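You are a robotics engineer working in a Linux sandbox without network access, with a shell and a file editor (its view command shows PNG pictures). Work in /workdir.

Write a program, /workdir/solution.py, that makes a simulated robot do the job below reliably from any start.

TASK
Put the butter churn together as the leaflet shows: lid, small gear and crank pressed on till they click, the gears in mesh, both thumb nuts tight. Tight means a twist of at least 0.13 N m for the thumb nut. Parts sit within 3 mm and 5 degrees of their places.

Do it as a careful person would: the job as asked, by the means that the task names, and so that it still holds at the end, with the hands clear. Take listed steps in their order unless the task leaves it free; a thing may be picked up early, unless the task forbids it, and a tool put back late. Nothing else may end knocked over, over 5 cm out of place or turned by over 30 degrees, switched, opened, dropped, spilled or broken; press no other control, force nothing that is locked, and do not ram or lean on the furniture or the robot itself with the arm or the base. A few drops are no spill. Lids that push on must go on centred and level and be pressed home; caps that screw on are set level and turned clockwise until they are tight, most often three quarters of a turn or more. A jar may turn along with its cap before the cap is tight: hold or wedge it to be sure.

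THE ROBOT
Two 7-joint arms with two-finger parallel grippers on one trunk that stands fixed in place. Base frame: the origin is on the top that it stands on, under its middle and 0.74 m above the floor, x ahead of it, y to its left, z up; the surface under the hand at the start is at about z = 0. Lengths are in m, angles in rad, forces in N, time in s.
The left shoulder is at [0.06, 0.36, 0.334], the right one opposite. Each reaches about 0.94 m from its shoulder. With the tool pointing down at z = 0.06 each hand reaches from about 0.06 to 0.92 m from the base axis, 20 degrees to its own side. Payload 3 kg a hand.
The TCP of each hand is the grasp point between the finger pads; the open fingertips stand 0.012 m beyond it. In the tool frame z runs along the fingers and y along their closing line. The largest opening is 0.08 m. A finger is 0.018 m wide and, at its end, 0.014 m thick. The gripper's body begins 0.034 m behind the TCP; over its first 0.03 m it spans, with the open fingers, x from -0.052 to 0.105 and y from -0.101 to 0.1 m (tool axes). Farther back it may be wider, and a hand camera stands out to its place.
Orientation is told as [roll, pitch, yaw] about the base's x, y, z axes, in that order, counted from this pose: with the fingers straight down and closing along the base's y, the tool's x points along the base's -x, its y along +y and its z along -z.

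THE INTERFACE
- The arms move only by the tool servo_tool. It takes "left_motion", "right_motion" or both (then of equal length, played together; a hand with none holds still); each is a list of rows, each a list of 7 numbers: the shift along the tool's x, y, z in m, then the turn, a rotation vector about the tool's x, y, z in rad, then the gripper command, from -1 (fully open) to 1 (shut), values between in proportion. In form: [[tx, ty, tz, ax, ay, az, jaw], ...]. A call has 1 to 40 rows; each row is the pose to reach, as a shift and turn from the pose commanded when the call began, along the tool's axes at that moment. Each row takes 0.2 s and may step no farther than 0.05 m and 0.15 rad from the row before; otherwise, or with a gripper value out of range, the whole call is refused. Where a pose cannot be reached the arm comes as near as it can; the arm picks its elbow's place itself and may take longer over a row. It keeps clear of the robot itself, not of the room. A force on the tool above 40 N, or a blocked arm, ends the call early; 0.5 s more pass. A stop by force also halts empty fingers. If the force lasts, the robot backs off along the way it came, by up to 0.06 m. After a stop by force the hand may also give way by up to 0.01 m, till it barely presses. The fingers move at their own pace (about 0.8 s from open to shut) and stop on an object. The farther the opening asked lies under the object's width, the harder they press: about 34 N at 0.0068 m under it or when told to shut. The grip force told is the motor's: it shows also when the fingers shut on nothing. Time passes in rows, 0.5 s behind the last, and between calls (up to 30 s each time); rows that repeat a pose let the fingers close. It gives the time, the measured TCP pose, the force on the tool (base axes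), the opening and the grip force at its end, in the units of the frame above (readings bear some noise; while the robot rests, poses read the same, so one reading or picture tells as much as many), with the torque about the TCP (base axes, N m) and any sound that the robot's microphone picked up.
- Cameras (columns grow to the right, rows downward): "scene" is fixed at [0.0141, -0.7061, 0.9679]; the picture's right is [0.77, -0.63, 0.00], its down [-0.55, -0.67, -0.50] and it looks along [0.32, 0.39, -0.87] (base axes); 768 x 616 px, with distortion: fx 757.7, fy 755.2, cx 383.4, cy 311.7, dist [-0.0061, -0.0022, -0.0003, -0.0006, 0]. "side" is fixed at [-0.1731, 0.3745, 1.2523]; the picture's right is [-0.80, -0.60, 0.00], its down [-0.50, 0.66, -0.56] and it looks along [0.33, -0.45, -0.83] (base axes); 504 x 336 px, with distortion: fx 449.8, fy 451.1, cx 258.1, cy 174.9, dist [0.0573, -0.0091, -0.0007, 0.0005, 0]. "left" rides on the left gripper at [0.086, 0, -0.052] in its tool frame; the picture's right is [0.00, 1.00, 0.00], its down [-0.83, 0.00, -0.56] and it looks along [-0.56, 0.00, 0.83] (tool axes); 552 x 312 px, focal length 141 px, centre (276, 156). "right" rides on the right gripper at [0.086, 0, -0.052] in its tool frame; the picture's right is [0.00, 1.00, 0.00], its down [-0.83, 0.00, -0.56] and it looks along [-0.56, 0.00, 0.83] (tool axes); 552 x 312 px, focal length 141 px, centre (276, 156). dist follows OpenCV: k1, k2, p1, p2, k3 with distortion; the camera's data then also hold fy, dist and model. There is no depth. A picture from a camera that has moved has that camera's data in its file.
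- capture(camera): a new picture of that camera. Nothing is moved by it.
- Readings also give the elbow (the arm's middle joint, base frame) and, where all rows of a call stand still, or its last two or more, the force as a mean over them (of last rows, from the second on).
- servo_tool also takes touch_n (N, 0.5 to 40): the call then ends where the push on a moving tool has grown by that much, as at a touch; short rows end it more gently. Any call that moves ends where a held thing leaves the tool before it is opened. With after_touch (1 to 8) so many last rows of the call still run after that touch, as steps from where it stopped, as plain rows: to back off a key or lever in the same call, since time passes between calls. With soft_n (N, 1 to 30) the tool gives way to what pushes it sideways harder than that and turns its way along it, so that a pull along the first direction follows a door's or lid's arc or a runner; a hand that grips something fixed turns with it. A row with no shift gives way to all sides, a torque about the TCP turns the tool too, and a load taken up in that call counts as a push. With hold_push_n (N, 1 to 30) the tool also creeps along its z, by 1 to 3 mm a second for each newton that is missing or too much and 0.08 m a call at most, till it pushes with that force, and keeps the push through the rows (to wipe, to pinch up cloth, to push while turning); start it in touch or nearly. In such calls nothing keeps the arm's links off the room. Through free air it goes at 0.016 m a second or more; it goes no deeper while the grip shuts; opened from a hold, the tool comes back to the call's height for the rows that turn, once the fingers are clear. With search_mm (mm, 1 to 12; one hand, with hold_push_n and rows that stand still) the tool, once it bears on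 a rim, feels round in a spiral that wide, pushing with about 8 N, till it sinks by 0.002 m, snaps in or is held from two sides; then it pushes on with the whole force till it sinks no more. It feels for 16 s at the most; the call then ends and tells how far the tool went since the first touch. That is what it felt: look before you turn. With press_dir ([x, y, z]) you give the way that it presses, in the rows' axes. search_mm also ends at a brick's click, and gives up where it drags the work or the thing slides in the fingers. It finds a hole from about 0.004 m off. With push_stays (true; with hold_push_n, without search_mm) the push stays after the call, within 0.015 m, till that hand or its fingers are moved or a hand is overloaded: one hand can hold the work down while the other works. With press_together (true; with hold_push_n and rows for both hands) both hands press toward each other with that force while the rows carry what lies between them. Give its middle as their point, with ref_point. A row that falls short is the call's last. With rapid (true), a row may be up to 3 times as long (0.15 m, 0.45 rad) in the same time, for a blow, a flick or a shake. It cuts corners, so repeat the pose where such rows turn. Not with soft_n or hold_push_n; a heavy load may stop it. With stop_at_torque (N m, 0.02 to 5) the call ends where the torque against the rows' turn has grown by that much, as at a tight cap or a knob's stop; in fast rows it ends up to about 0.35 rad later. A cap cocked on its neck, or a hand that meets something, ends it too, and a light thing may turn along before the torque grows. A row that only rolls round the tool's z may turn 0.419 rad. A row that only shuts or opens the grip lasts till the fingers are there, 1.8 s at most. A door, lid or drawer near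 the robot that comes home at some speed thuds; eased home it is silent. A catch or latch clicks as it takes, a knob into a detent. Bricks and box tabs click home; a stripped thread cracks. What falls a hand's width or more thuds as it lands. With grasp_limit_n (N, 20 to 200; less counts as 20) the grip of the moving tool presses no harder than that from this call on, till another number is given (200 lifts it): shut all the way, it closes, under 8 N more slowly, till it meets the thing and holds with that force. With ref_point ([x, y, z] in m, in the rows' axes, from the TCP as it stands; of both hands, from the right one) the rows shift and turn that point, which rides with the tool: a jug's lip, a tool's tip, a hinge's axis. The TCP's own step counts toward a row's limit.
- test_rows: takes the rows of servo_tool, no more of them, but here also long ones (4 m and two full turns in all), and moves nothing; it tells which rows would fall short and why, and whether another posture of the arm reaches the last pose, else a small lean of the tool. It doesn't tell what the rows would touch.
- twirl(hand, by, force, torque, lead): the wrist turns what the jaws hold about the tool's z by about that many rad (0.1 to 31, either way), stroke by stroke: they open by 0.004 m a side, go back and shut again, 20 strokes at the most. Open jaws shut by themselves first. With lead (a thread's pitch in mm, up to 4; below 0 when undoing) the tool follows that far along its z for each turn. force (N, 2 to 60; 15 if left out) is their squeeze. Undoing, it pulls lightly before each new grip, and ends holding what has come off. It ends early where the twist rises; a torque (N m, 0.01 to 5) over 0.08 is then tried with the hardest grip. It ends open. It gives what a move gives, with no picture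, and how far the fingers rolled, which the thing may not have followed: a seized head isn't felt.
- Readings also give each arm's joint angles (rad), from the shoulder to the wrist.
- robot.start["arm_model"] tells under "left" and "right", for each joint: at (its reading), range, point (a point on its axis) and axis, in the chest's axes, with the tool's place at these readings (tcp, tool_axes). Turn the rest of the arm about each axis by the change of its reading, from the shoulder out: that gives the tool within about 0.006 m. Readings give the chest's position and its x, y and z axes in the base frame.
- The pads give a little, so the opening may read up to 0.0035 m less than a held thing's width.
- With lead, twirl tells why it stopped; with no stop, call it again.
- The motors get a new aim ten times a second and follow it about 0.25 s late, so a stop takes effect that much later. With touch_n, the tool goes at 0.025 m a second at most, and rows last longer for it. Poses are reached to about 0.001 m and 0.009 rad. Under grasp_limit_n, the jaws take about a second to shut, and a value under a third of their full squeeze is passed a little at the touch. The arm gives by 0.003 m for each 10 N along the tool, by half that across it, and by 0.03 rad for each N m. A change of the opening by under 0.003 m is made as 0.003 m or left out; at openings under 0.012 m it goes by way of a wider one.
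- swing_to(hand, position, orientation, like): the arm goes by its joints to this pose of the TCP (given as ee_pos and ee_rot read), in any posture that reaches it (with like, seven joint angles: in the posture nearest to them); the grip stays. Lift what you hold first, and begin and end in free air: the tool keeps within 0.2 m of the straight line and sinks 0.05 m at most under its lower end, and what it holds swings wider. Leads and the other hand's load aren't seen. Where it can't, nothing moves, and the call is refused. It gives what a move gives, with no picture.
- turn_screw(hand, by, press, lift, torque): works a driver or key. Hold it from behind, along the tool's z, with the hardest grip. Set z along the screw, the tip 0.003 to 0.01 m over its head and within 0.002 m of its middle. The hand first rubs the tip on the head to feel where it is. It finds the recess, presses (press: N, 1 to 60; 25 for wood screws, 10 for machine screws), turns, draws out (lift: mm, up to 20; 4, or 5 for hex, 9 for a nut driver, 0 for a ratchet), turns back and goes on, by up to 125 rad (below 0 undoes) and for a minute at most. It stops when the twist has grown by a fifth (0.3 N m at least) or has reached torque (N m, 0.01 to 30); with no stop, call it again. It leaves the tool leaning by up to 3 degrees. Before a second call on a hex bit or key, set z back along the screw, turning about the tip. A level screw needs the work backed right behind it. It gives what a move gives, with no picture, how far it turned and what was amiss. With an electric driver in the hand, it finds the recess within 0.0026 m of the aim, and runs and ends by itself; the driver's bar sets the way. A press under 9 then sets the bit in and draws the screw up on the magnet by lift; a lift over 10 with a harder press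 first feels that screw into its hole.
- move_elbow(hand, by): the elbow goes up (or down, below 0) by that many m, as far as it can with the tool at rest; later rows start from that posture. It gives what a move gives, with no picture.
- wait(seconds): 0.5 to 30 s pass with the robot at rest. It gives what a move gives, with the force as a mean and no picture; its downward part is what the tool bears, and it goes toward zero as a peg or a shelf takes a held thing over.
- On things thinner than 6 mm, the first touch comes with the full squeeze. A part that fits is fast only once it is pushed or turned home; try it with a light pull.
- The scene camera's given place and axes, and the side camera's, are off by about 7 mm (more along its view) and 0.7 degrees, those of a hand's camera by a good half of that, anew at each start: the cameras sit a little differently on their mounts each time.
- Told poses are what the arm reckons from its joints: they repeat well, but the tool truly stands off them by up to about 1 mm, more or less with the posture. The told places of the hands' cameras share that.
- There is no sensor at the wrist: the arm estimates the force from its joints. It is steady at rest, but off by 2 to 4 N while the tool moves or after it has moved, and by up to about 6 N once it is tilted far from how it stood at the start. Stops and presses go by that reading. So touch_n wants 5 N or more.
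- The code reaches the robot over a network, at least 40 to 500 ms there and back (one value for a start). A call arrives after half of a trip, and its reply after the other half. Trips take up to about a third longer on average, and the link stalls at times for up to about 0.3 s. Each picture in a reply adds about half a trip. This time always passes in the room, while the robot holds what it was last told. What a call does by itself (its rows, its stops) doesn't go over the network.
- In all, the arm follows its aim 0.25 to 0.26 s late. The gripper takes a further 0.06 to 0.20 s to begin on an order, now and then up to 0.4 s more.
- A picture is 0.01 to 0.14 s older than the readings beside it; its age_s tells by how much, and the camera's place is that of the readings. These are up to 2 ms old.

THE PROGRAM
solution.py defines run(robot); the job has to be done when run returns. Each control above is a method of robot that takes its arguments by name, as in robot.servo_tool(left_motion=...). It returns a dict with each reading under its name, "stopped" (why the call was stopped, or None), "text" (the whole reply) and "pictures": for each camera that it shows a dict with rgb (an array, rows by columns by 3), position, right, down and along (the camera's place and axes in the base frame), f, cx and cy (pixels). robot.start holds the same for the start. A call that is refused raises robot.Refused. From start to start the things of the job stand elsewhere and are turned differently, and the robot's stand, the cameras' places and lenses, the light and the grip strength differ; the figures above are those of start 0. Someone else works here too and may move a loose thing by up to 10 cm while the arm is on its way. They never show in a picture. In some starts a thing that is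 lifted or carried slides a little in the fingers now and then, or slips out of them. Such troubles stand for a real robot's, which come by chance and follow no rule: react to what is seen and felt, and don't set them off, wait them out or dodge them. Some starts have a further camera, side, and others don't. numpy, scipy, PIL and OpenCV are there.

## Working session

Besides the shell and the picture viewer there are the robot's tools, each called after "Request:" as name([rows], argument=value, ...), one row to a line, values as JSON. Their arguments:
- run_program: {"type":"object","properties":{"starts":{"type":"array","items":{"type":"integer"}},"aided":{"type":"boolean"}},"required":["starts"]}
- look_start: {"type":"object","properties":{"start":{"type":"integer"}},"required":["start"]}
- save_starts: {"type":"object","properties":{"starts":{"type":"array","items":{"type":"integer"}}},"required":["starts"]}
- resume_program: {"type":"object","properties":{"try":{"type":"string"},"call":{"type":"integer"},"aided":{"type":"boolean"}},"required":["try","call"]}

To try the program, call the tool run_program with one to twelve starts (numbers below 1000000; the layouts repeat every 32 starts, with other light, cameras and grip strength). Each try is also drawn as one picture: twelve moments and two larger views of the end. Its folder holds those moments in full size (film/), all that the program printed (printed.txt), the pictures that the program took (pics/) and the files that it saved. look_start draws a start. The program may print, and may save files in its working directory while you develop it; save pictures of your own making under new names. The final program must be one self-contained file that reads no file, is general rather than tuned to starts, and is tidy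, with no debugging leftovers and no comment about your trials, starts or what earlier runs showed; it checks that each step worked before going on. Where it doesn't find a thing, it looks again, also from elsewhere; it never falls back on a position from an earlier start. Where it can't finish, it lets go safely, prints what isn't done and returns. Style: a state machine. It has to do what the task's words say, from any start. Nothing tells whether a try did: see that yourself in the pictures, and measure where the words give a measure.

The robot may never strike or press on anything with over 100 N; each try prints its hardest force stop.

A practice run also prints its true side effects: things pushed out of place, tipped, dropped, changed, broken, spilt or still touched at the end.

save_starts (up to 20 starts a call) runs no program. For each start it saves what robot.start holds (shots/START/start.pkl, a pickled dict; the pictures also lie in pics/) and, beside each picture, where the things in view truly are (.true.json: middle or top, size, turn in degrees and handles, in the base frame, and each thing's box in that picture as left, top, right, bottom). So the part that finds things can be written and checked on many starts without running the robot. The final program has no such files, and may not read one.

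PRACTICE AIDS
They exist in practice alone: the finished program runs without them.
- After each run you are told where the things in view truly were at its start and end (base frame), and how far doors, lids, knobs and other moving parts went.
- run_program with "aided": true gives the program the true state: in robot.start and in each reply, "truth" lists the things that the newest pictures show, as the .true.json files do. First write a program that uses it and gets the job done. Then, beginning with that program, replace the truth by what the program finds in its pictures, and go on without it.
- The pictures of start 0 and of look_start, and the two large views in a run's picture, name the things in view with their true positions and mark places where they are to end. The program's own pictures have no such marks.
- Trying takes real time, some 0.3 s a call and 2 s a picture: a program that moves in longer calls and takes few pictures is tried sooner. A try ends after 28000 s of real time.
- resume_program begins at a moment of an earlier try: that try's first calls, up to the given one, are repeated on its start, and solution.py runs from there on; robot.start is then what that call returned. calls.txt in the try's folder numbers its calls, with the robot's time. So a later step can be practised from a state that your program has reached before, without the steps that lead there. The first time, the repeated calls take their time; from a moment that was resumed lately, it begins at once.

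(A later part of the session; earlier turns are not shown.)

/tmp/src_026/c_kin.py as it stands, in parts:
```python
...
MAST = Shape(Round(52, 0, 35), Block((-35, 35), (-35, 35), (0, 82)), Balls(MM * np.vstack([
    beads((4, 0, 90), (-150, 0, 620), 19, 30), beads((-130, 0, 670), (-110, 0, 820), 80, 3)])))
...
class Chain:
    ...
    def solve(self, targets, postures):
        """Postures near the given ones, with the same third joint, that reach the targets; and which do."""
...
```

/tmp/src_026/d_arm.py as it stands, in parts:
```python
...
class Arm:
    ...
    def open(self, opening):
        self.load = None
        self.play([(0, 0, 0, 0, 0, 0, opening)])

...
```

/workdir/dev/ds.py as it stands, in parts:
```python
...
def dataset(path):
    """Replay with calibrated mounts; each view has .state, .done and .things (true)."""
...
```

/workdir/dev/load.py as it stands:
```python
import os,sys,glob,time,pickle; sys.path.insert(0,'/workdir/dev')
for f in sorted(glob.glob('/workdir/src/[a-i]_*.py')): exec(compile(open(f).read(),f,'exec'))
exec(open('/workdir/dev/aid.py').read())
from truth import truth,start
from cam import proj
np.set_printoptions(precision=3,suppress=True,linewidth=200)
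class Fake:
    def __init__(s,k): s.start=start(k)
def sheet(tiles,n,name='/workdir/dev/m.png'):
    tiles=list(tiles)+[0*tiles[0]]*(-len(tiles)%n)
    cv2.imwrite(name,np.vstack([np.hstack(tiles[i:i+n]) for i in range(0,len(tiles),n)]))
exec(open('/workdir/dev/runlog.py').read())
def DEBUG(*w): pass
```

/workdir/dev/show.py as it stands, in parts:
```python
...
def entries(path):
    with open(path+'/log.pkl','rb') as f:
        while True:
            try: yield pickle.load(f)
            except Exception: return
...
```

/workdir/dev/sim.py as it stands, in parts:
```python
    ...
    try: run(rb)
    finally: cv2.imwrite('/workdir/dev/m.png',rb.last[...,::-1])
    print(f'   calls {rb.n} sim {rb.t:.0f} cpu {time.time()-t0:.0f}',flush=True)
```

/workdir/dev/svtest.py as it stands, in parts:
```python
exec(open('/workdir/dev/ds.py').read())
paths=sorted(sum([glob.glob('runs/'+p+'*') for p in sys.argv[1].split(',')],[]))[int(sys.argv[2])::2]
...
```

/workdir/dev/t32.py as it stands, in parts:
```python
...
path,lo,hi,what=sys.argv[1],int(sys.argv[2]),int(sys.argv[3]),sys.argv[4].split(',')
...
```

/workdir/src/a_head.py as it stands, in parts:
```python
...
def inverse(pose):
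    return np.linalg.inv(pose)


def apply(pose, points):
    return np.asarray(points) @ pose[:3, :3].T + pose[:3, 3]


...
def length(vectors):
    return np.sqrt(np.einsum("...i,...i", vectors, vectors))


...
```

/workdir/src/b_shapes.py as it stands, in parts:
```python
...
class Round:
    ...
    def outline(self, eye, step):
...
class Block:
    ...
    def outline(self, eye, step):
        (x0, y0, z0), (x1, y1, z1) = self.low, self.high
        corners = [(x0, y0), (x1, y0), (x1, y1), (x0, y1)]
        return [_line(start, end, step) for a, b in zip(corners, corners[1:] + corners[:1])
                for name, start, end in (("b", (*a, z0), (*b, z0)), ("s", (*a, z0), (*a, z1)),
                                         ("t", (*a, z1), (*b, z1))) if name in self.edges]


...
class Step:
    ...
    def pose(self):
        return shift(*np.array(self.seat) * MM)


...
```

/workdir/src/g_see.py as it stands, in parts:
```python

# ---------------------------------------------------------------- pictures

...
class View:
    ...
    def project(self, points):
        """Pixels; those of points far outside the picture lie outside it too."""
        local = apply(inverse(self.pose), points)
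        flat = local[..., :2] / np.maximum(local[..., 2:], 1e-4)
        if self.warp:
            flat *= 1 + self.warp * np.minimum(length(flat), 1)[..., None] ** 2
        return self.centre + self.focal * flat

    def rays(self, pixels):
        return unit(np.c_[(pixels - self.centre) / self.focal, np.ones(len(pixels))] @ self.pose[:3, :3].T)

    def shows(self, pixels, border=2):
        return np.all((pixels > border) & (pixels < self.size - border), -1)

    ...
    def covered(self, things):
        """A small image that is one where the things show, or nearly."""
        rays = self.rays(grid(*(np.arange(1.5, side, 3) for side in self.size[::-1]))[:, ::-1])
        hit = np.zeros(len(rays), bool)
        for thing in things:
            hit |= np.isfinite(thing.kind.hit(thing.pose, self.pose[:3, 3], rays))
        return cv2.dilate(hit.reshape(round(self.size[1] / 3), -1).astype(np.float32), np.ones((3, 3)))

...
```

```bash
cd /workdir; export OMP_NUM_THREADS=1; cat dev/t32.py; python dev/t32.py runs/028_start169 60 90 "butter churn lid" | cut -c1-200; python dev/t32.py runs/028_start117 545 566 "thumb nut" | cut -c1-200
```

```text
import sys,numpy as np
sys.path.insert(0,'/workdir/dev')
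from show import entries
np.set_printoptions(precision=1,suppress=True,linewidth=220)
path,lo,hi,what=sys.argv[1],int(sys.argv[2]),int(sys.argv[3]),sys.argv[4].split(',')
for n,name,kw,r in entries(path):
    if not lo<=n<=hi: continue
    if name=='note':
        if r[1] in('state',): print('   ',r[2])
        continue
    s='left' if 'left_motion' in kw or kw.get('hand')=='left' or kw.get('camera')=='left' else 'right'
    T=r.get('truth') or []
    out=''
    for t in T:
        if any(t['name'].endswith(w) for w in what): out+=f" {t['name'][-5:]} {np.array(t['centre'])*1e3} {t['yaw']:.0f},{t['tilt']}"
    if name=='capture': print(n,'cap',s[0],out); continue
    p=np.array(r[s+'_ee_pos']); m=kw.get(s+'_motion',[])
    print(n,name[:5],s[0],len(m),f"p={p*1e3} r={np.degrees(r[s+'_ee_rot'])} F={np.array(r[s+'_wrist_force'])} g={r[s+'_finger_gap']*1e3:.1f}",out,(r['stopped'] or '')[:25],' '.join(l for l in r['text'].splitlines() if 'heard' in l))
60 servo r 2 p=[ 336.2 -600.7   51.8] r=[ -0.1  -0.1 -30.2] F=[-0.1 -0.8 -0.8] g=36.0  n lid [ 339. -601.   34.] 4,0  
61 servo r 2 p=[ 337.5 -600.2   51.9] r=[  0.1   0.2 -29.9] F=[ 0.4 -2.5  0. ] g=36.0  n lid [ 339. -601.   34.] 4,0  
62 servo r 7 p=[ 338.1 -600.3   25.6] r=[  0.1   0.2 -29.9] F=[ 0.  -2.1  2. ] g=36.0  n lid [ 339. -601.   34.] 4,0  
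63 servo r 1 p=[ 337.6 -601.    27. ] r=[  0.    0.2 -29.9] F=[-0.3 -2.8  2.5] g=22.8  n lid [ 339. -601.   34.] 4,0  
64 servo r 6 p=[ 336.9 -600.   259.8] r=[  0.1   0.2 -29.9] F=[ 0.3 -0.4 -1.8] g=22.8  n lid [ 338. -600.  267.] 4,0  
    AIM
65 swing r 0 p=[ 425.7 -183.4  271.5] r=[-0.3  0.2 83.1] F=[-0.4 -2.5 -2.2] g=22.6  n lid [ 425. -182.  275.] 119,1  
66 servo r 1 p=[ 425.6 -183.7  271.8] r=[ 0.5  0.2 83. ] F=[-0.5 -2.7 -3. ] g=22.6  n lid [ 425. -182.  275.] 119,1  
67 cap r  n lid [ 425. -182.  275.] 119,1
68 servo r 4 p=[ 426.2 -183.4  203.4] r=[-0.3  1.3 83. ] F=[-0.9 -1.1 -0.7] g=22.6  n lid [ 426. -182.  207.] 119,1  
69 cap r  n lid [ 426. -182.  207.] 119,1
70 servo r 2 p=[ 425.6 -183.5  194.1] r=[-0.3  1.3 83. ] F=[ 1.8 -0.3 -0.7] g=22.6  n lid [ 425. -182.  197.] 119,1  
    SEAT
71 servo r 21 p=[ 426.6 -184.1  153.2] r=[-0.3  1.3 83. ] F=[-0.4  0.3 -0.2] g=22.6  n lid [ 426. -183.  152.] 119,0 stopped in row 19 (right  
72 servo r 3 p=[ 420.2 -185.3  153.3] r=[ 0.   1.6 82.9] F=[ 0.8 -7.3  4.9] g=22.6  n lid [ 420. -184.  152.] 119,0  
73 servo r 1 p=[ 420.1 -184.3  153.3] r=[ 0.   1.5 83. ] F=[-0.1 -6.   1.6] g=22.6  n lid [ 420. -183.  152.] 119,0  
74 servo r 5 p=[ 419.8 -184.5  153.2] r=[ 0.   1.5 83. ] F=[-0.7 -4.1  1.3] g=22.6  n lid [ 419. -183.  152.] 119,0 stopped in row 4 (right h 
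75 servo r 3 p=[ 420.3 -189.9  153. ] r=[ 0.   1.4 83. ] F=[-1.7 -1.2  6.2] g=22.6  n lid [ 420. -189.  152.] 119,0  
76 servo r 1 p=[ 420.4 -189.8  153.1] r=[ 0.   1.4 83. ] F=[-0.5 -0.4  0.7] g=22.6  n lid [ 420. -189.  152.] 119,0  
77 servo r 5 p=[ 420.2 -189.8  153.1] r=[ 0.1  1.5 83. ] F=[ 0.3 -0.6 -2.2] g=22.6  n lid [ 420. -189.  152.] 119,0 stopped in row 3 (right h 
78 servo r 3 p=[ 423.9 -197.6  152.7] r=[ 0.   1.2 83.1] F=[3.1 4.9 4.2] g=22.6  n lid [ 424. -197.  152.] 119,0  
79 servo r 1 p=[ 423.3 -198.5  152.8] r=[ 0.   1.3 83. ] F=[2.5 3.9 0.3] g=22.6  n lid [ 423. -198.  152.] 119,0  
80 servo r 5 p=[ 423.3 -198.2  152.8] r=[ 0.1  1.4 83. ] F=[-0.1  0.2 -1.7] g=22.6  n lid [ 423. -198.  152.] 119,0 stopped in row 3 (right h 
81 servo r 3 p=[ 418.1 -200.3  152.6] r=[-0.2  1.4 83.4] F=[ 4.4 -2.9  4.8] g=22.6  n lid [ 418. -200.  152.] 120,0  
82 servo r 1 p=[ 418.2 -200.4  152.5] r=[-0.2  1.3 83.4] F=[ 4.  -2.2  2.8] g=22.6  n lid [ 418. -200.  152.] 120,0  
83 servo r 5 p=[ 417.4 -200.4  152.5] r=[-0.1  1.4 83.4] F=[ 2.7 -2.7 -0.8] g=22.6  n lid [ 417. -200.  152.] 120,0 stopped in row 3 (right h 
    RECOVER
84 servo r 1 p=[ 416.1 -200.2  152.1] r=[-0.1  1.4 83.4] F=[-0.3 -0.7  0.6] g=35.5  n lid [ 418. -200.  152.] 120,0  
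85 servo r 3 p=[ 416.2 -199.7  272.7] r=[-0.2  1.3 83.5] F=[ 0.9 -0.8 -0.3] g=35.5  n lid [ 418. -200.  152.] 120,0  
    REGRIP
86 servo r 1 p=[ 416.3 -199.8  272.2] r=[-0.1  1.4 83.4] F=[ 1.2 -0.9  0.3] g=35.5  n lid [ 418. -200.  152.] 120,0  
87 swing r 0 p=[ 425.5 -182.8  271.3] r=[ 0.1  0.5 82.9] F=[-0.7 -1.4 -0.6] g=35.5  n lid [ 418. -200.  152.] 120,0  
88 servo r 1 p=[ 424.8 -184.1  272.3] r=[-0.1 -0.1 83. ] F=[ 0.8 -2.  -0.4] g=35.5  n lid [ 418. -200.  152.] 120,0  
89 servo r 2 p=[ 426.6 -184.2  208.3] r=[ 0.   1.2 83. ] F=[ 0.6 -2.4  0.7] g=35.5  n lid [ 418. -200.  152.] 120,0  
90 cap r  n lid [ 418. -200.  152.] 120,0
    RECOVER
545 servo l 9 p=[ 278.5 -236.6  186.8] r=[ 0.   0.2 92. ] F=[ 4.5  3.4 17.4] g=24.2  b nut [ 295. -327.    7.] -143,0 b nut [ 278. -242.  178.] -29,0  
546 servo l 1 p=[ 278.4 -236.6  186.7] r=[ 0.   0.3 92. ] F=[ 1.1  0.4 -0.8] g=36.1  b nut [ 295. -327.    7.] -143,0 b nut [ 278. -242.  178.] -29,0  
547 servo l 1 p=[ 276.5 -235.9  188.1] r=[ 0.   0.3 92. ] F=[-0.1  0.4  0.8] g=36.1  b nut [ 295. -327.    7.] -143,0 b nut [ 278. -242.  178.] -29,0  
548 servo l 10 p=[ 276.5 -235.7  188.4] r=[ -0.2   0.2 -36.2] F=[-0.9  0.4  0.5] g=36.1  b nut [ 295. -327.    7.] -143,0 b nut [ 284. -240.  178.] 70,0  
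549 servo l 2 p=[ 275.  -236.2  186.8] r=[  0.   -0.3 -35. ] F=[-1.6  0.2  1.8] g=36.1  b nut [ 295. -327.    7.] -143,0 b nut [ 284. -240.  178.] 70,0  
550 servo l 2 p=[ 276.4 -235.9  187.7] r=[  0.2   0.3 -34.1] F=[-0.4  0.2 -0.6] g=36.1  b nut [ 295. -327.    7.] -143,0 b nut [ 284. -240.  178.] 70,0  
551 servo l 9 p=[ 279.5 -235.9  187. ] r=[  0.1  -0.5 -53.8] F=[ 4.2  4.5 16.1] g=23.4  b nut [ 295. -327.    7.] -143,0 b nut [ 285. -243.  178.] 51,0  
552 servo l 1 p=[ 279.5 -235.8  186.9] r=[  0.   -0.5 -53.8] F=[-0.9  1.1 -0.1] g=36.4  b nut [ 295. -327.    7.] -143,0 b nut [ 285. -243.  178.] 51,0  
553 servo l 1 p=[ 276.  -235.4  187.9] r=[  0.2   0.1 -54.3] F=[-2.1  0.   0.6] g=36.4  b nut [ 295. -327.    7.] -143,0 b nut [ 285. -243.  178.] 51,0  
554 servo l 2 p=[ 276.4 -235.5  186.6] r=[  0.2   0.2 -52.9] F=[ 0.6  0.7 -0.2] g=36.4  b nut [ 295. -327.    7.] -143,0 b nut [ 285. -243.  178.] 51,0  
555 servo l 2 p=[ 275.9 -236.3  187.7] r=[ -0.3  -0.1 -52.9] F=[-1.   0.2  1.4] g=36.4  b nut [ 295. -327.    7.] -143,0 b nut [ 285. -243.  178.] 51,0  
556 servo l 9 p=[ 275.5 -236.4  183.7] r=[ -0.2  -0.1 -72.5] F=[-1.8  7.6 11.7] g=0.0  b nut [ 295. -327.    7.] -143,0 b nut [ 289. -254.  178.] 77,0  
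557 servo l 1 p=[ 275.4 -236.1  183.8] r=[ -0.2  -0.1 -72.4] F=[-0.9  1.4  1.1] g=35.9  b nut [ 295. -327.    7.] -143,0 b nut [ 289. -254.  178.] 69,0  
558 servo l 1 p=[ 275.5 -236.   187.9] r=[ -0.2  -0.1 -72.9] F=[-0.3  0.4  1.9] g=35.9  b nut [ 295. -327.    7.] -143,0 b nut [ 289. -254.  178.] 69,0  
    RECOVER
559 servo l 1 p=[ 275.5 -236.   187.9] r=[ -0.2  -0.1 -72.9] F=[-0.3  0.5  2. ] g=48.1  b nut [ 295. -327.    7.] -143,0 b nut [ 289. -254.  178.] 69,0  
560 servo l 2 p=[ 274.8 -236.2  260.2] r=[ -0.3  -0.2 -72.9] F=[-0.2  0.6  0.3] g=48.1  b nut [ 295. -327.    7.] -143,0 b nut [ 289. -254.  178.] 69,0  
    REGRIP
561 servo l 1 p=[ 274.9 -236.3  260.2] r=[ -0.2  -0.1 -72.9] F=[0.4 0.8 1.1] g=35.9  b nut [ 295. -327.    7.] -143,0 b nut [ 289. -254.  178.] 69,0  
562 swing l 0 p=[ 419.9 -140.7  255.3] r=[  0.3   0.2 -14.9] F=[-1.2 -0.6  1.6] g=35.9  b nut [ 295. -327.    7.] -143,0 b nut [ 289. -254.  178.] 69,0  
563 swing l 0 p=[ 276.2 -237.3  260.2] r=[  0.5   0.1 -49.6] F=[-1.9 -0.7 -0.1] g=35.9  b nut [ 295. -327.    7.] -143,0 b nut [ 289. -254.  178.] 69,0  
564 servo l 1 p=[ 276.9 -236.8  260.1] r=[ -0.1  -0.1 -49.3] F=[-0.2  1.1  1.3] g=35.9  b nut [ 295. -327.    7.] -143,0 b nut [ 289. -254.  178.] 69,0  
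565 servo l 1 p=[ 276.7 -237.7  247.3] r=[  0.2   0.  -48.9] F=[1.1 0.1 1.9] g=35.9  b nut [ 295. -327.    7.] -143,0 b nut [ 289. -254.  178.] 69,0  
566 cap l  b nut [ 295. -327.    7.] -143,0 b nut [ 289. -254.  178.] 69,0
    RECOVER
```

```bash
cd /workdir; export OMP_NUM_THREADS=1; cat > dev/pics.py <<'E'
# python dev/pics.py runs/X n1,n2,... [zoom]   pictures by call number (nearest capture at or before)
import sys,cv2,numpy as np
sys.path.insert(0,'/workdir/dev')
from show import entries
L={n:r for n,name,kw,r in entries(sys.argv[1]) if name=='capture'}; z=float(sys.argv[3]) if len(sys.argv)>3 else 1.2; tiles=[]
for n in map(int,sys.argv[2].split(',')):
    n=max(k for k in L if k<=n); p=list(L[n]['pictures'].values())[0]; im=cv2.resize(cv2.imdecode(p['rgb'],1)[...,::-1],None,fx=z,fy=z,interpolation=cv2.INTER_CUBIC); cv2.putText(im,str(n),(4,16),0,0.6,(0,0,255),2); tiles.append(im)
k=2 if z>0.85 else 3; tiles+=[0*tiles[0]]*(-len(tiles)%k); cv2.imwrite('/workdir/dev/m.png',np.vstack([np.hstack(tiles[i:i+k]) for i in range(0,len(tiles),k)]))
E
python dev/pics.py runs/028_start117 202,204,309,362; python dev/t32.py runs/028_start117 200 204 "sleeve" | cut -c1-200; python - <<'E'
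import sys
sys.path.insert(0,'dev')
from show import entries
import numpy as np
for p in ('runs/028_start169','runs/028_start117'):
    last=[]
    for n,name,kw,r in entries(p):
        if name=='note' and r[1]=='polish': last.append((r[2],r[3][:24]))
        if name=='note' and r[1]=='state': 
            if r[2]=='SURVEY': last=[]
        if name=='note' and r[1]=='survey' and n<620 and n>100: print(p[-3:],n,r[2],[(k,(T[:2,3]*1e3).round().tolist()) for k,T in r[3] if k in('lid','churn','thumb nut','sleeve')],last)
E
```

```text
200 servo l 1 p=[ 88.6 -26.2 263.8] r=[ -0.3  22.5 -45. ] F=[-1.3  1.1  1.9] g=27.8  leeve [ 276. -237.  146.] 113,0 leeve [ 88. -25.  16.] 156,0  
201 cap l  leeve [ 276. -237.  146.] 113,0 leeve [ 88. -25.  16.] 156,0
202 servo l 4 p=[ 89.  -27.1  91.7] r=[  0.   22.5 -45. ] F=[-1.8 -0.8  1.7] g=27.8  leeve [ 276. -237.  146.] 113,0 leeve [ 88. -25.  16.] 156,0  
203 cap l  leeve [ 276. -237.  146.] 113,0 leeve [ 88. -25.  16.] 156,0
204 servo l 4 p=[ 88.8 -27.1 264.2] r=[ -0.1  22.1 -45. ] F=[-2.9 -0.5  0.5] g=27.8  leeve [ 276. -237.  146.] 113,0 leeve [ 88. -25.  16.] 156,0  
    PLAN
    PICK
169 137 [] [('sleeve', [357.0, -51.0]), ('sleeve', [282.0, -116.0]), ('thumb nut', [524.0, -607.0]), ('thumb nut', [181.0, -366.0]), ('lid', [426.0, -189.0]), ('churn', [195.0, 389.0])] [('lid', '[(0, 0.51), (0, 0.48), ('), ('churn', '[(0, 0.5)]')]
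169 186 [] [('sleeve', [357.0, -52.0]), ('sleeve', [282.0, -116.0]), ('thumb nut', [525.0, -607.0]), ('thumb nut', [181.0, -366.0]), ('lid', [424.0, -181.0]), ('churn', [180.0, 420.0])] [('lid', '[(0, 0.47), (0, 0.46), ('), ('churn', '[(0, 0.57)]')]
169 238 [] [('sleeve', [356.0, -51.0]), ('sleeve', [282.0, -116.0]), ('thumb nut', [524.0, -608.0]), ('thumb nut', [180.0, -365.0]), ('lid', [416.0, -199.0]), ('churn', [181.0, 414.0])] [('lid', '[(0, 0.56), (0, 0.54), ('), ('churn', '[(0, 0.51)]')]
169 285 [] [('sleeve', [357.0, -52.0]), ('sleeve', [282.0, -116.0]), ('thumb nut', [525.0, -607.0]), ('thumb nut', [181.0, -366.0]), ('lid', [425.0, -188.0]), ('churn', [178.0, 425.0])] [('lid', '[(0, 0.47), (0, 0.47), ('), ('churn', '[(0, 0.55)]')]
169 334 [] [('sleeve', [356.0, -51.0]), ('sleeve', [282.0, -116.0]), ('thumb nut', [524.0, -607.0]), ('thumb nut', [181.0, -365.0]), ('lid', [418.0, -198.0]), ('churn', [184.0, 368.0])] [('lid', '[(0, 0.54), (0, 0.52), ('), ('churn', '[(0, 0.5)]')]
169 388 [] [('sleeve', [357.0, -51.0]), ('sleeve', [283.0, -115.0]), ('thumb nut', [524.0, -607.0]), ('thumb nut', [181.0, -366.0]), ('lid', [419.0, -201.0]), ('churn', [196.0, 380.0])] [('lid', '[(0, 0.52), (0, 0.52), ('), ('churn', '[(0, 0.42)]')]
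117 302 [] [('churn', [250.0, -204.0]), ('thumb nut', [296.0, -328.0]), ('thumb nut', [525.0, -319.0]), ('sleeve', [88.0, -25.0])] [('sleeve', '[(0, 2.74), (90, -1.18),')]
117 356 [] [('churn', [250.0, -204.0]), ('thumb nut', [296.0, -327.0]), ('thumb nut', [525.0, -319.0]), ('sleeve', [88.0, -25.0])] [('sleeve', '[(0, 2.61), (90, -1.19),')]
117 613 [] [('thumb nut', [296.0, -327.0]), ('churn', [265.0, -220.0]), ('thumb nut', [95.0, 653.0])] [('churn', '[(0, 1.06), (0, 0.93), ('), ('thumb nut', '[(90, -0.19), (90, -0.22')]
```

View /workdir/dev/m.png

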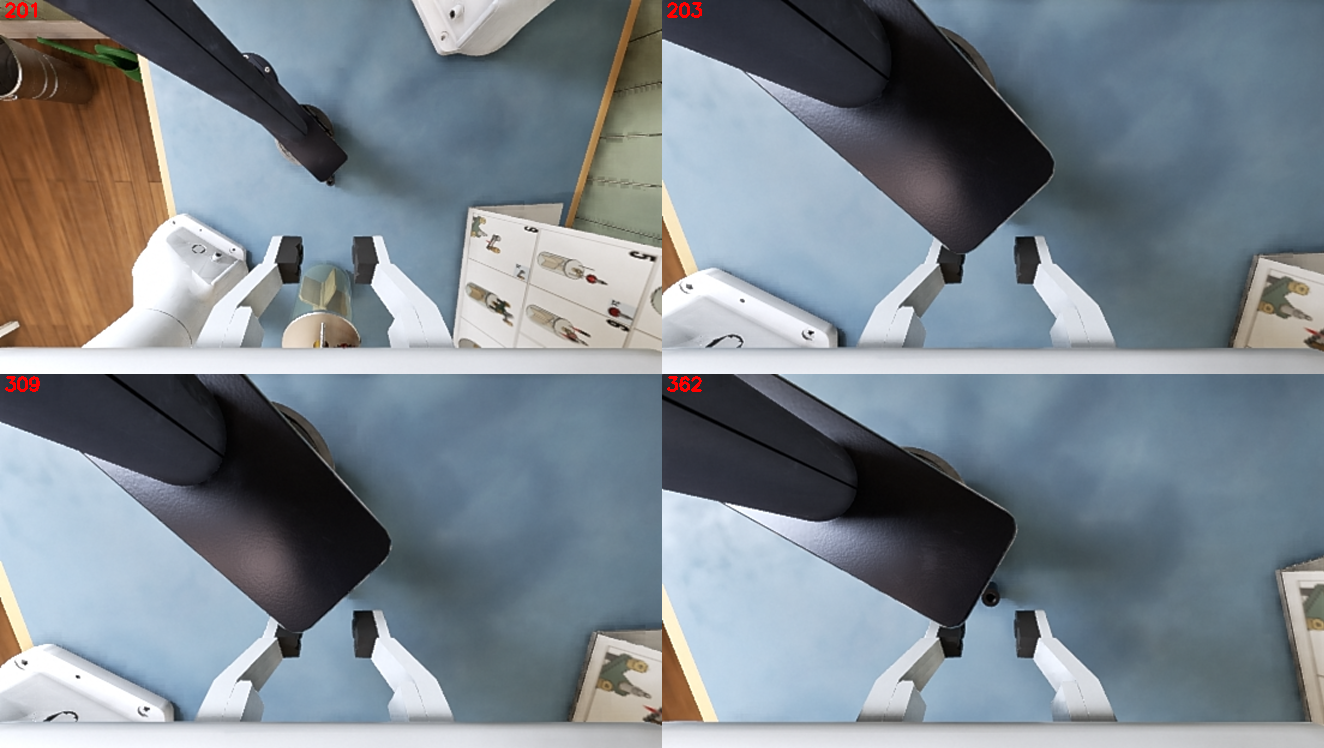

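```bash
cd /workdir; export OMP_NUM_THREADS=1; cat > /tmp/m.py <<'E'
exec(open('/workdir/dev/ds.py').read())
R=dataset('runs/028_start117'); V={v.n:v for v in R.views}; tiles=[]
cand=[v for v in R.views if v.shows(v.project(np.array([0,0,0.08])),40) and length(v.pose[:3,3]-(0,0,0.08))<0.45]
print([(v.n,v.pose[:3,3].round(2).tolist()) for v in cand])
pick=[V[201],V[203],V[362]]+[v for v in cand if v.n not in(201,203,309,362,307,360)][:60:2][:3]
for v in pick:
    im=cv2.resize(v.rgb[...,::-1],None,fx=1.3,fy=1.3,interpolation=cv2.INTER_CUBIC); m=cv2.resize(v.covered([R.room.fixtures[0]]),im.shape[1::-1])>0.5
    cs,_=cv2.findContours(np.uint8(m),cv2.RETR_LIST,cv2.CHAIN_APPROX_NONE); cv2.drawContours(im,cs,-1,(0,255,0),1)
    for row in MAST.solids[1].outline(None,0.003):
        for p in v.project(row[:,:3])*1.3: cv2.circle(im,(int(p[0]),int(p[1])),1,(255,0,255),-1)
    cv2.putText(im,str(v.n),(4,16),0,0.6,(0,0,255),2); tiles.append(im)
sheet(tiles,2)
E
python /tmp/m.py
```

```text
[(10, [0.27, 0.01, 0.37]), (14, [0.32, -0.07, 0.37]), (21, [0.27, 0.13, 0.37]), (23, [0.31, 0.06, 0.37]), (25, [0.27, -0.0, 0.37]), (32, [0.23, -0.0, 0.36]), (34, [0.23, -0.0, 0.24]), (39, [0.23, -0.0, 0.36]), (90, [0.33, -0.22, 0.25]), (96, [0.33, -0.22, 0.23]), (101, [0.23, -0.07, 0.31]), (113, [0.33, -0.21, 0.24]), (119, [0.33, -0.21, 0.25]), (127, [0.19, 0.12, 0.31]), (134, [0.21, 0.06, 0.31]), (136, [0.2, 0.06, 0.14]), (141, [0.2, 0.06, 0.31]), (144, [0.38, -0.0, 0.29]), (180, [0.18, -0.12, 0.31]), (201, [0.05, 0.01, 0.34]), (203, [0.05, 0.01, 0.17]), (211, [0.05, 0.04, 0.36]), (238, [-0.12, 0.02, 0.36]), (244, [-0.09, -0.01, 0.18]), (262, [0.27, 0.01, 0.37]), (272, [0.19, -0.14, 0.37]), (284, [0.27, -0.0, 0.37]), (302, [0.19, 0.13, 0.37]), (307, [0.05, 0.01, 0.34]), (309, [0.05, 0.01, 0.17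]), (324, [0.27, 0.01, 0.37]), (332, [0.32, -0.06, 0.37]), (334, [0.19, -0.14, 0.37]), (344, [0.27, -0.0, 0.37]), (356, [0.19, 0.13, 0.37]), (360, [0.07, 0.01, 0.35]), (362, [0.07, 0.01, 0.17]), (367, [0.07, 0.01, 0.35]), (370, [0.21, -0.05, 0.33]), (378, [0.19, 0.02, 0.31]), (417, [0.24, 0.01, 0.3]), (581, [0.28, 0.01, 0.37]), (589, [0.32, -0.07, 0.37]), (591, [0.19, -0.14, 0.37]), (603, [0.27, -0.0, 0.37]), (613, [0.19, 0.13, 0.37])]
```

View /workdir/dev/m.png

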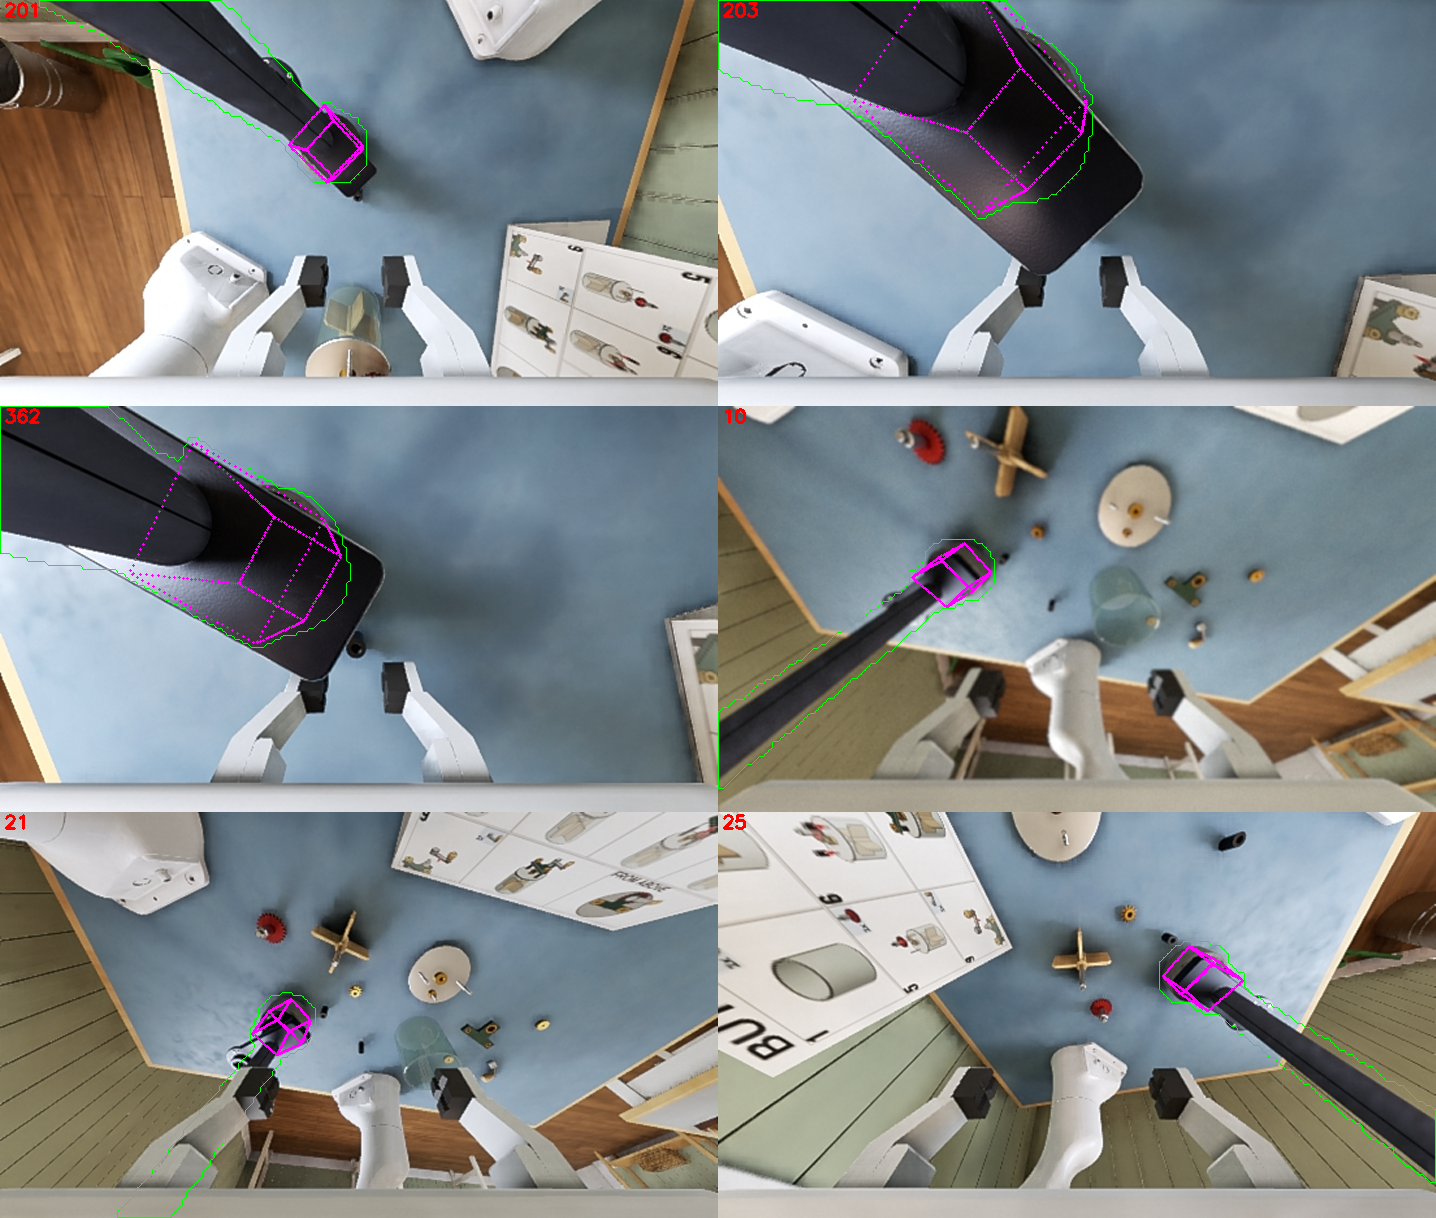

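```bash
cd /workdir; export OMP_NUM_THREADS=1; cat > /tmp/m.py <<'E'
exec(open('/workdir/dev/ds.py').read())
R=dataset('runs/028_start117'); V={v.n:v for v in R.views}
for obs in ([(203,(428,180)),(201,(377,170)),(362,(387,164))],[(203,(327,277)),(201,(355,197)),(362,(315,279))]):
    A=0;b=0
    for n,p in obs:
        d=V[n].rays(np.array([p])/1.3)[0]; M=np.eye(3)-np.outer(d,d); A=A+M; b=b+M@V[n].pose[:3,3]
    x=np.linalg.solve(A,b); print((x*1e3).round(1),[(V[n].project(x)*1.3-p).round(1) for n,p in obs])
tiles=[]
for n in (34,136,144,180,101,417,244,238):
    v=V[n]; c=v.project(np.array([0,0,0.07])); h=int(0.13*141/apply(inverse(v.pose),np.array([0,0,0.07]))[2]); z=350/2/h
    im=cv2.resize(cv2.getRectSubPix(np.ascontiguousarray(v.rgb[...,::-1]),(2*h,2*h),tuple(map(float,c))),(350,350),interpolation=cv2.INTER_CUBIC); im=np.uint8(255*(im/255.)**0.6)
    for row in MAST.solids[1].outline(None,0.005):
        for p in (v.project(row[:,:3])-c+h-.5)*z: cv2.circle(im,(int(p[0]),int(p[1])),1,(255,0,255),-1)
    cv2.putText(im,str(v.n),(4,16),0,0.6,(0,0,255),2); tiles.append(im)
sheet(tiles,4)
E
python /tmp/m.py; python -c "
import cv2
a=cv2.imread('start0/pics/000_scene.png'); print(a.shape)"
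```

```text
[ 71.1  25.4 104.4] [array([-0.8,  1.1]), array([0.5, 0.3]), array([-1.7, -1.5])]
[ 70.7 -18.4 115.7] [array([5. , 6.8]), array([-2.6, -1.2]), array([ 4.9, -3. ])]
(616, 768, 3)
```

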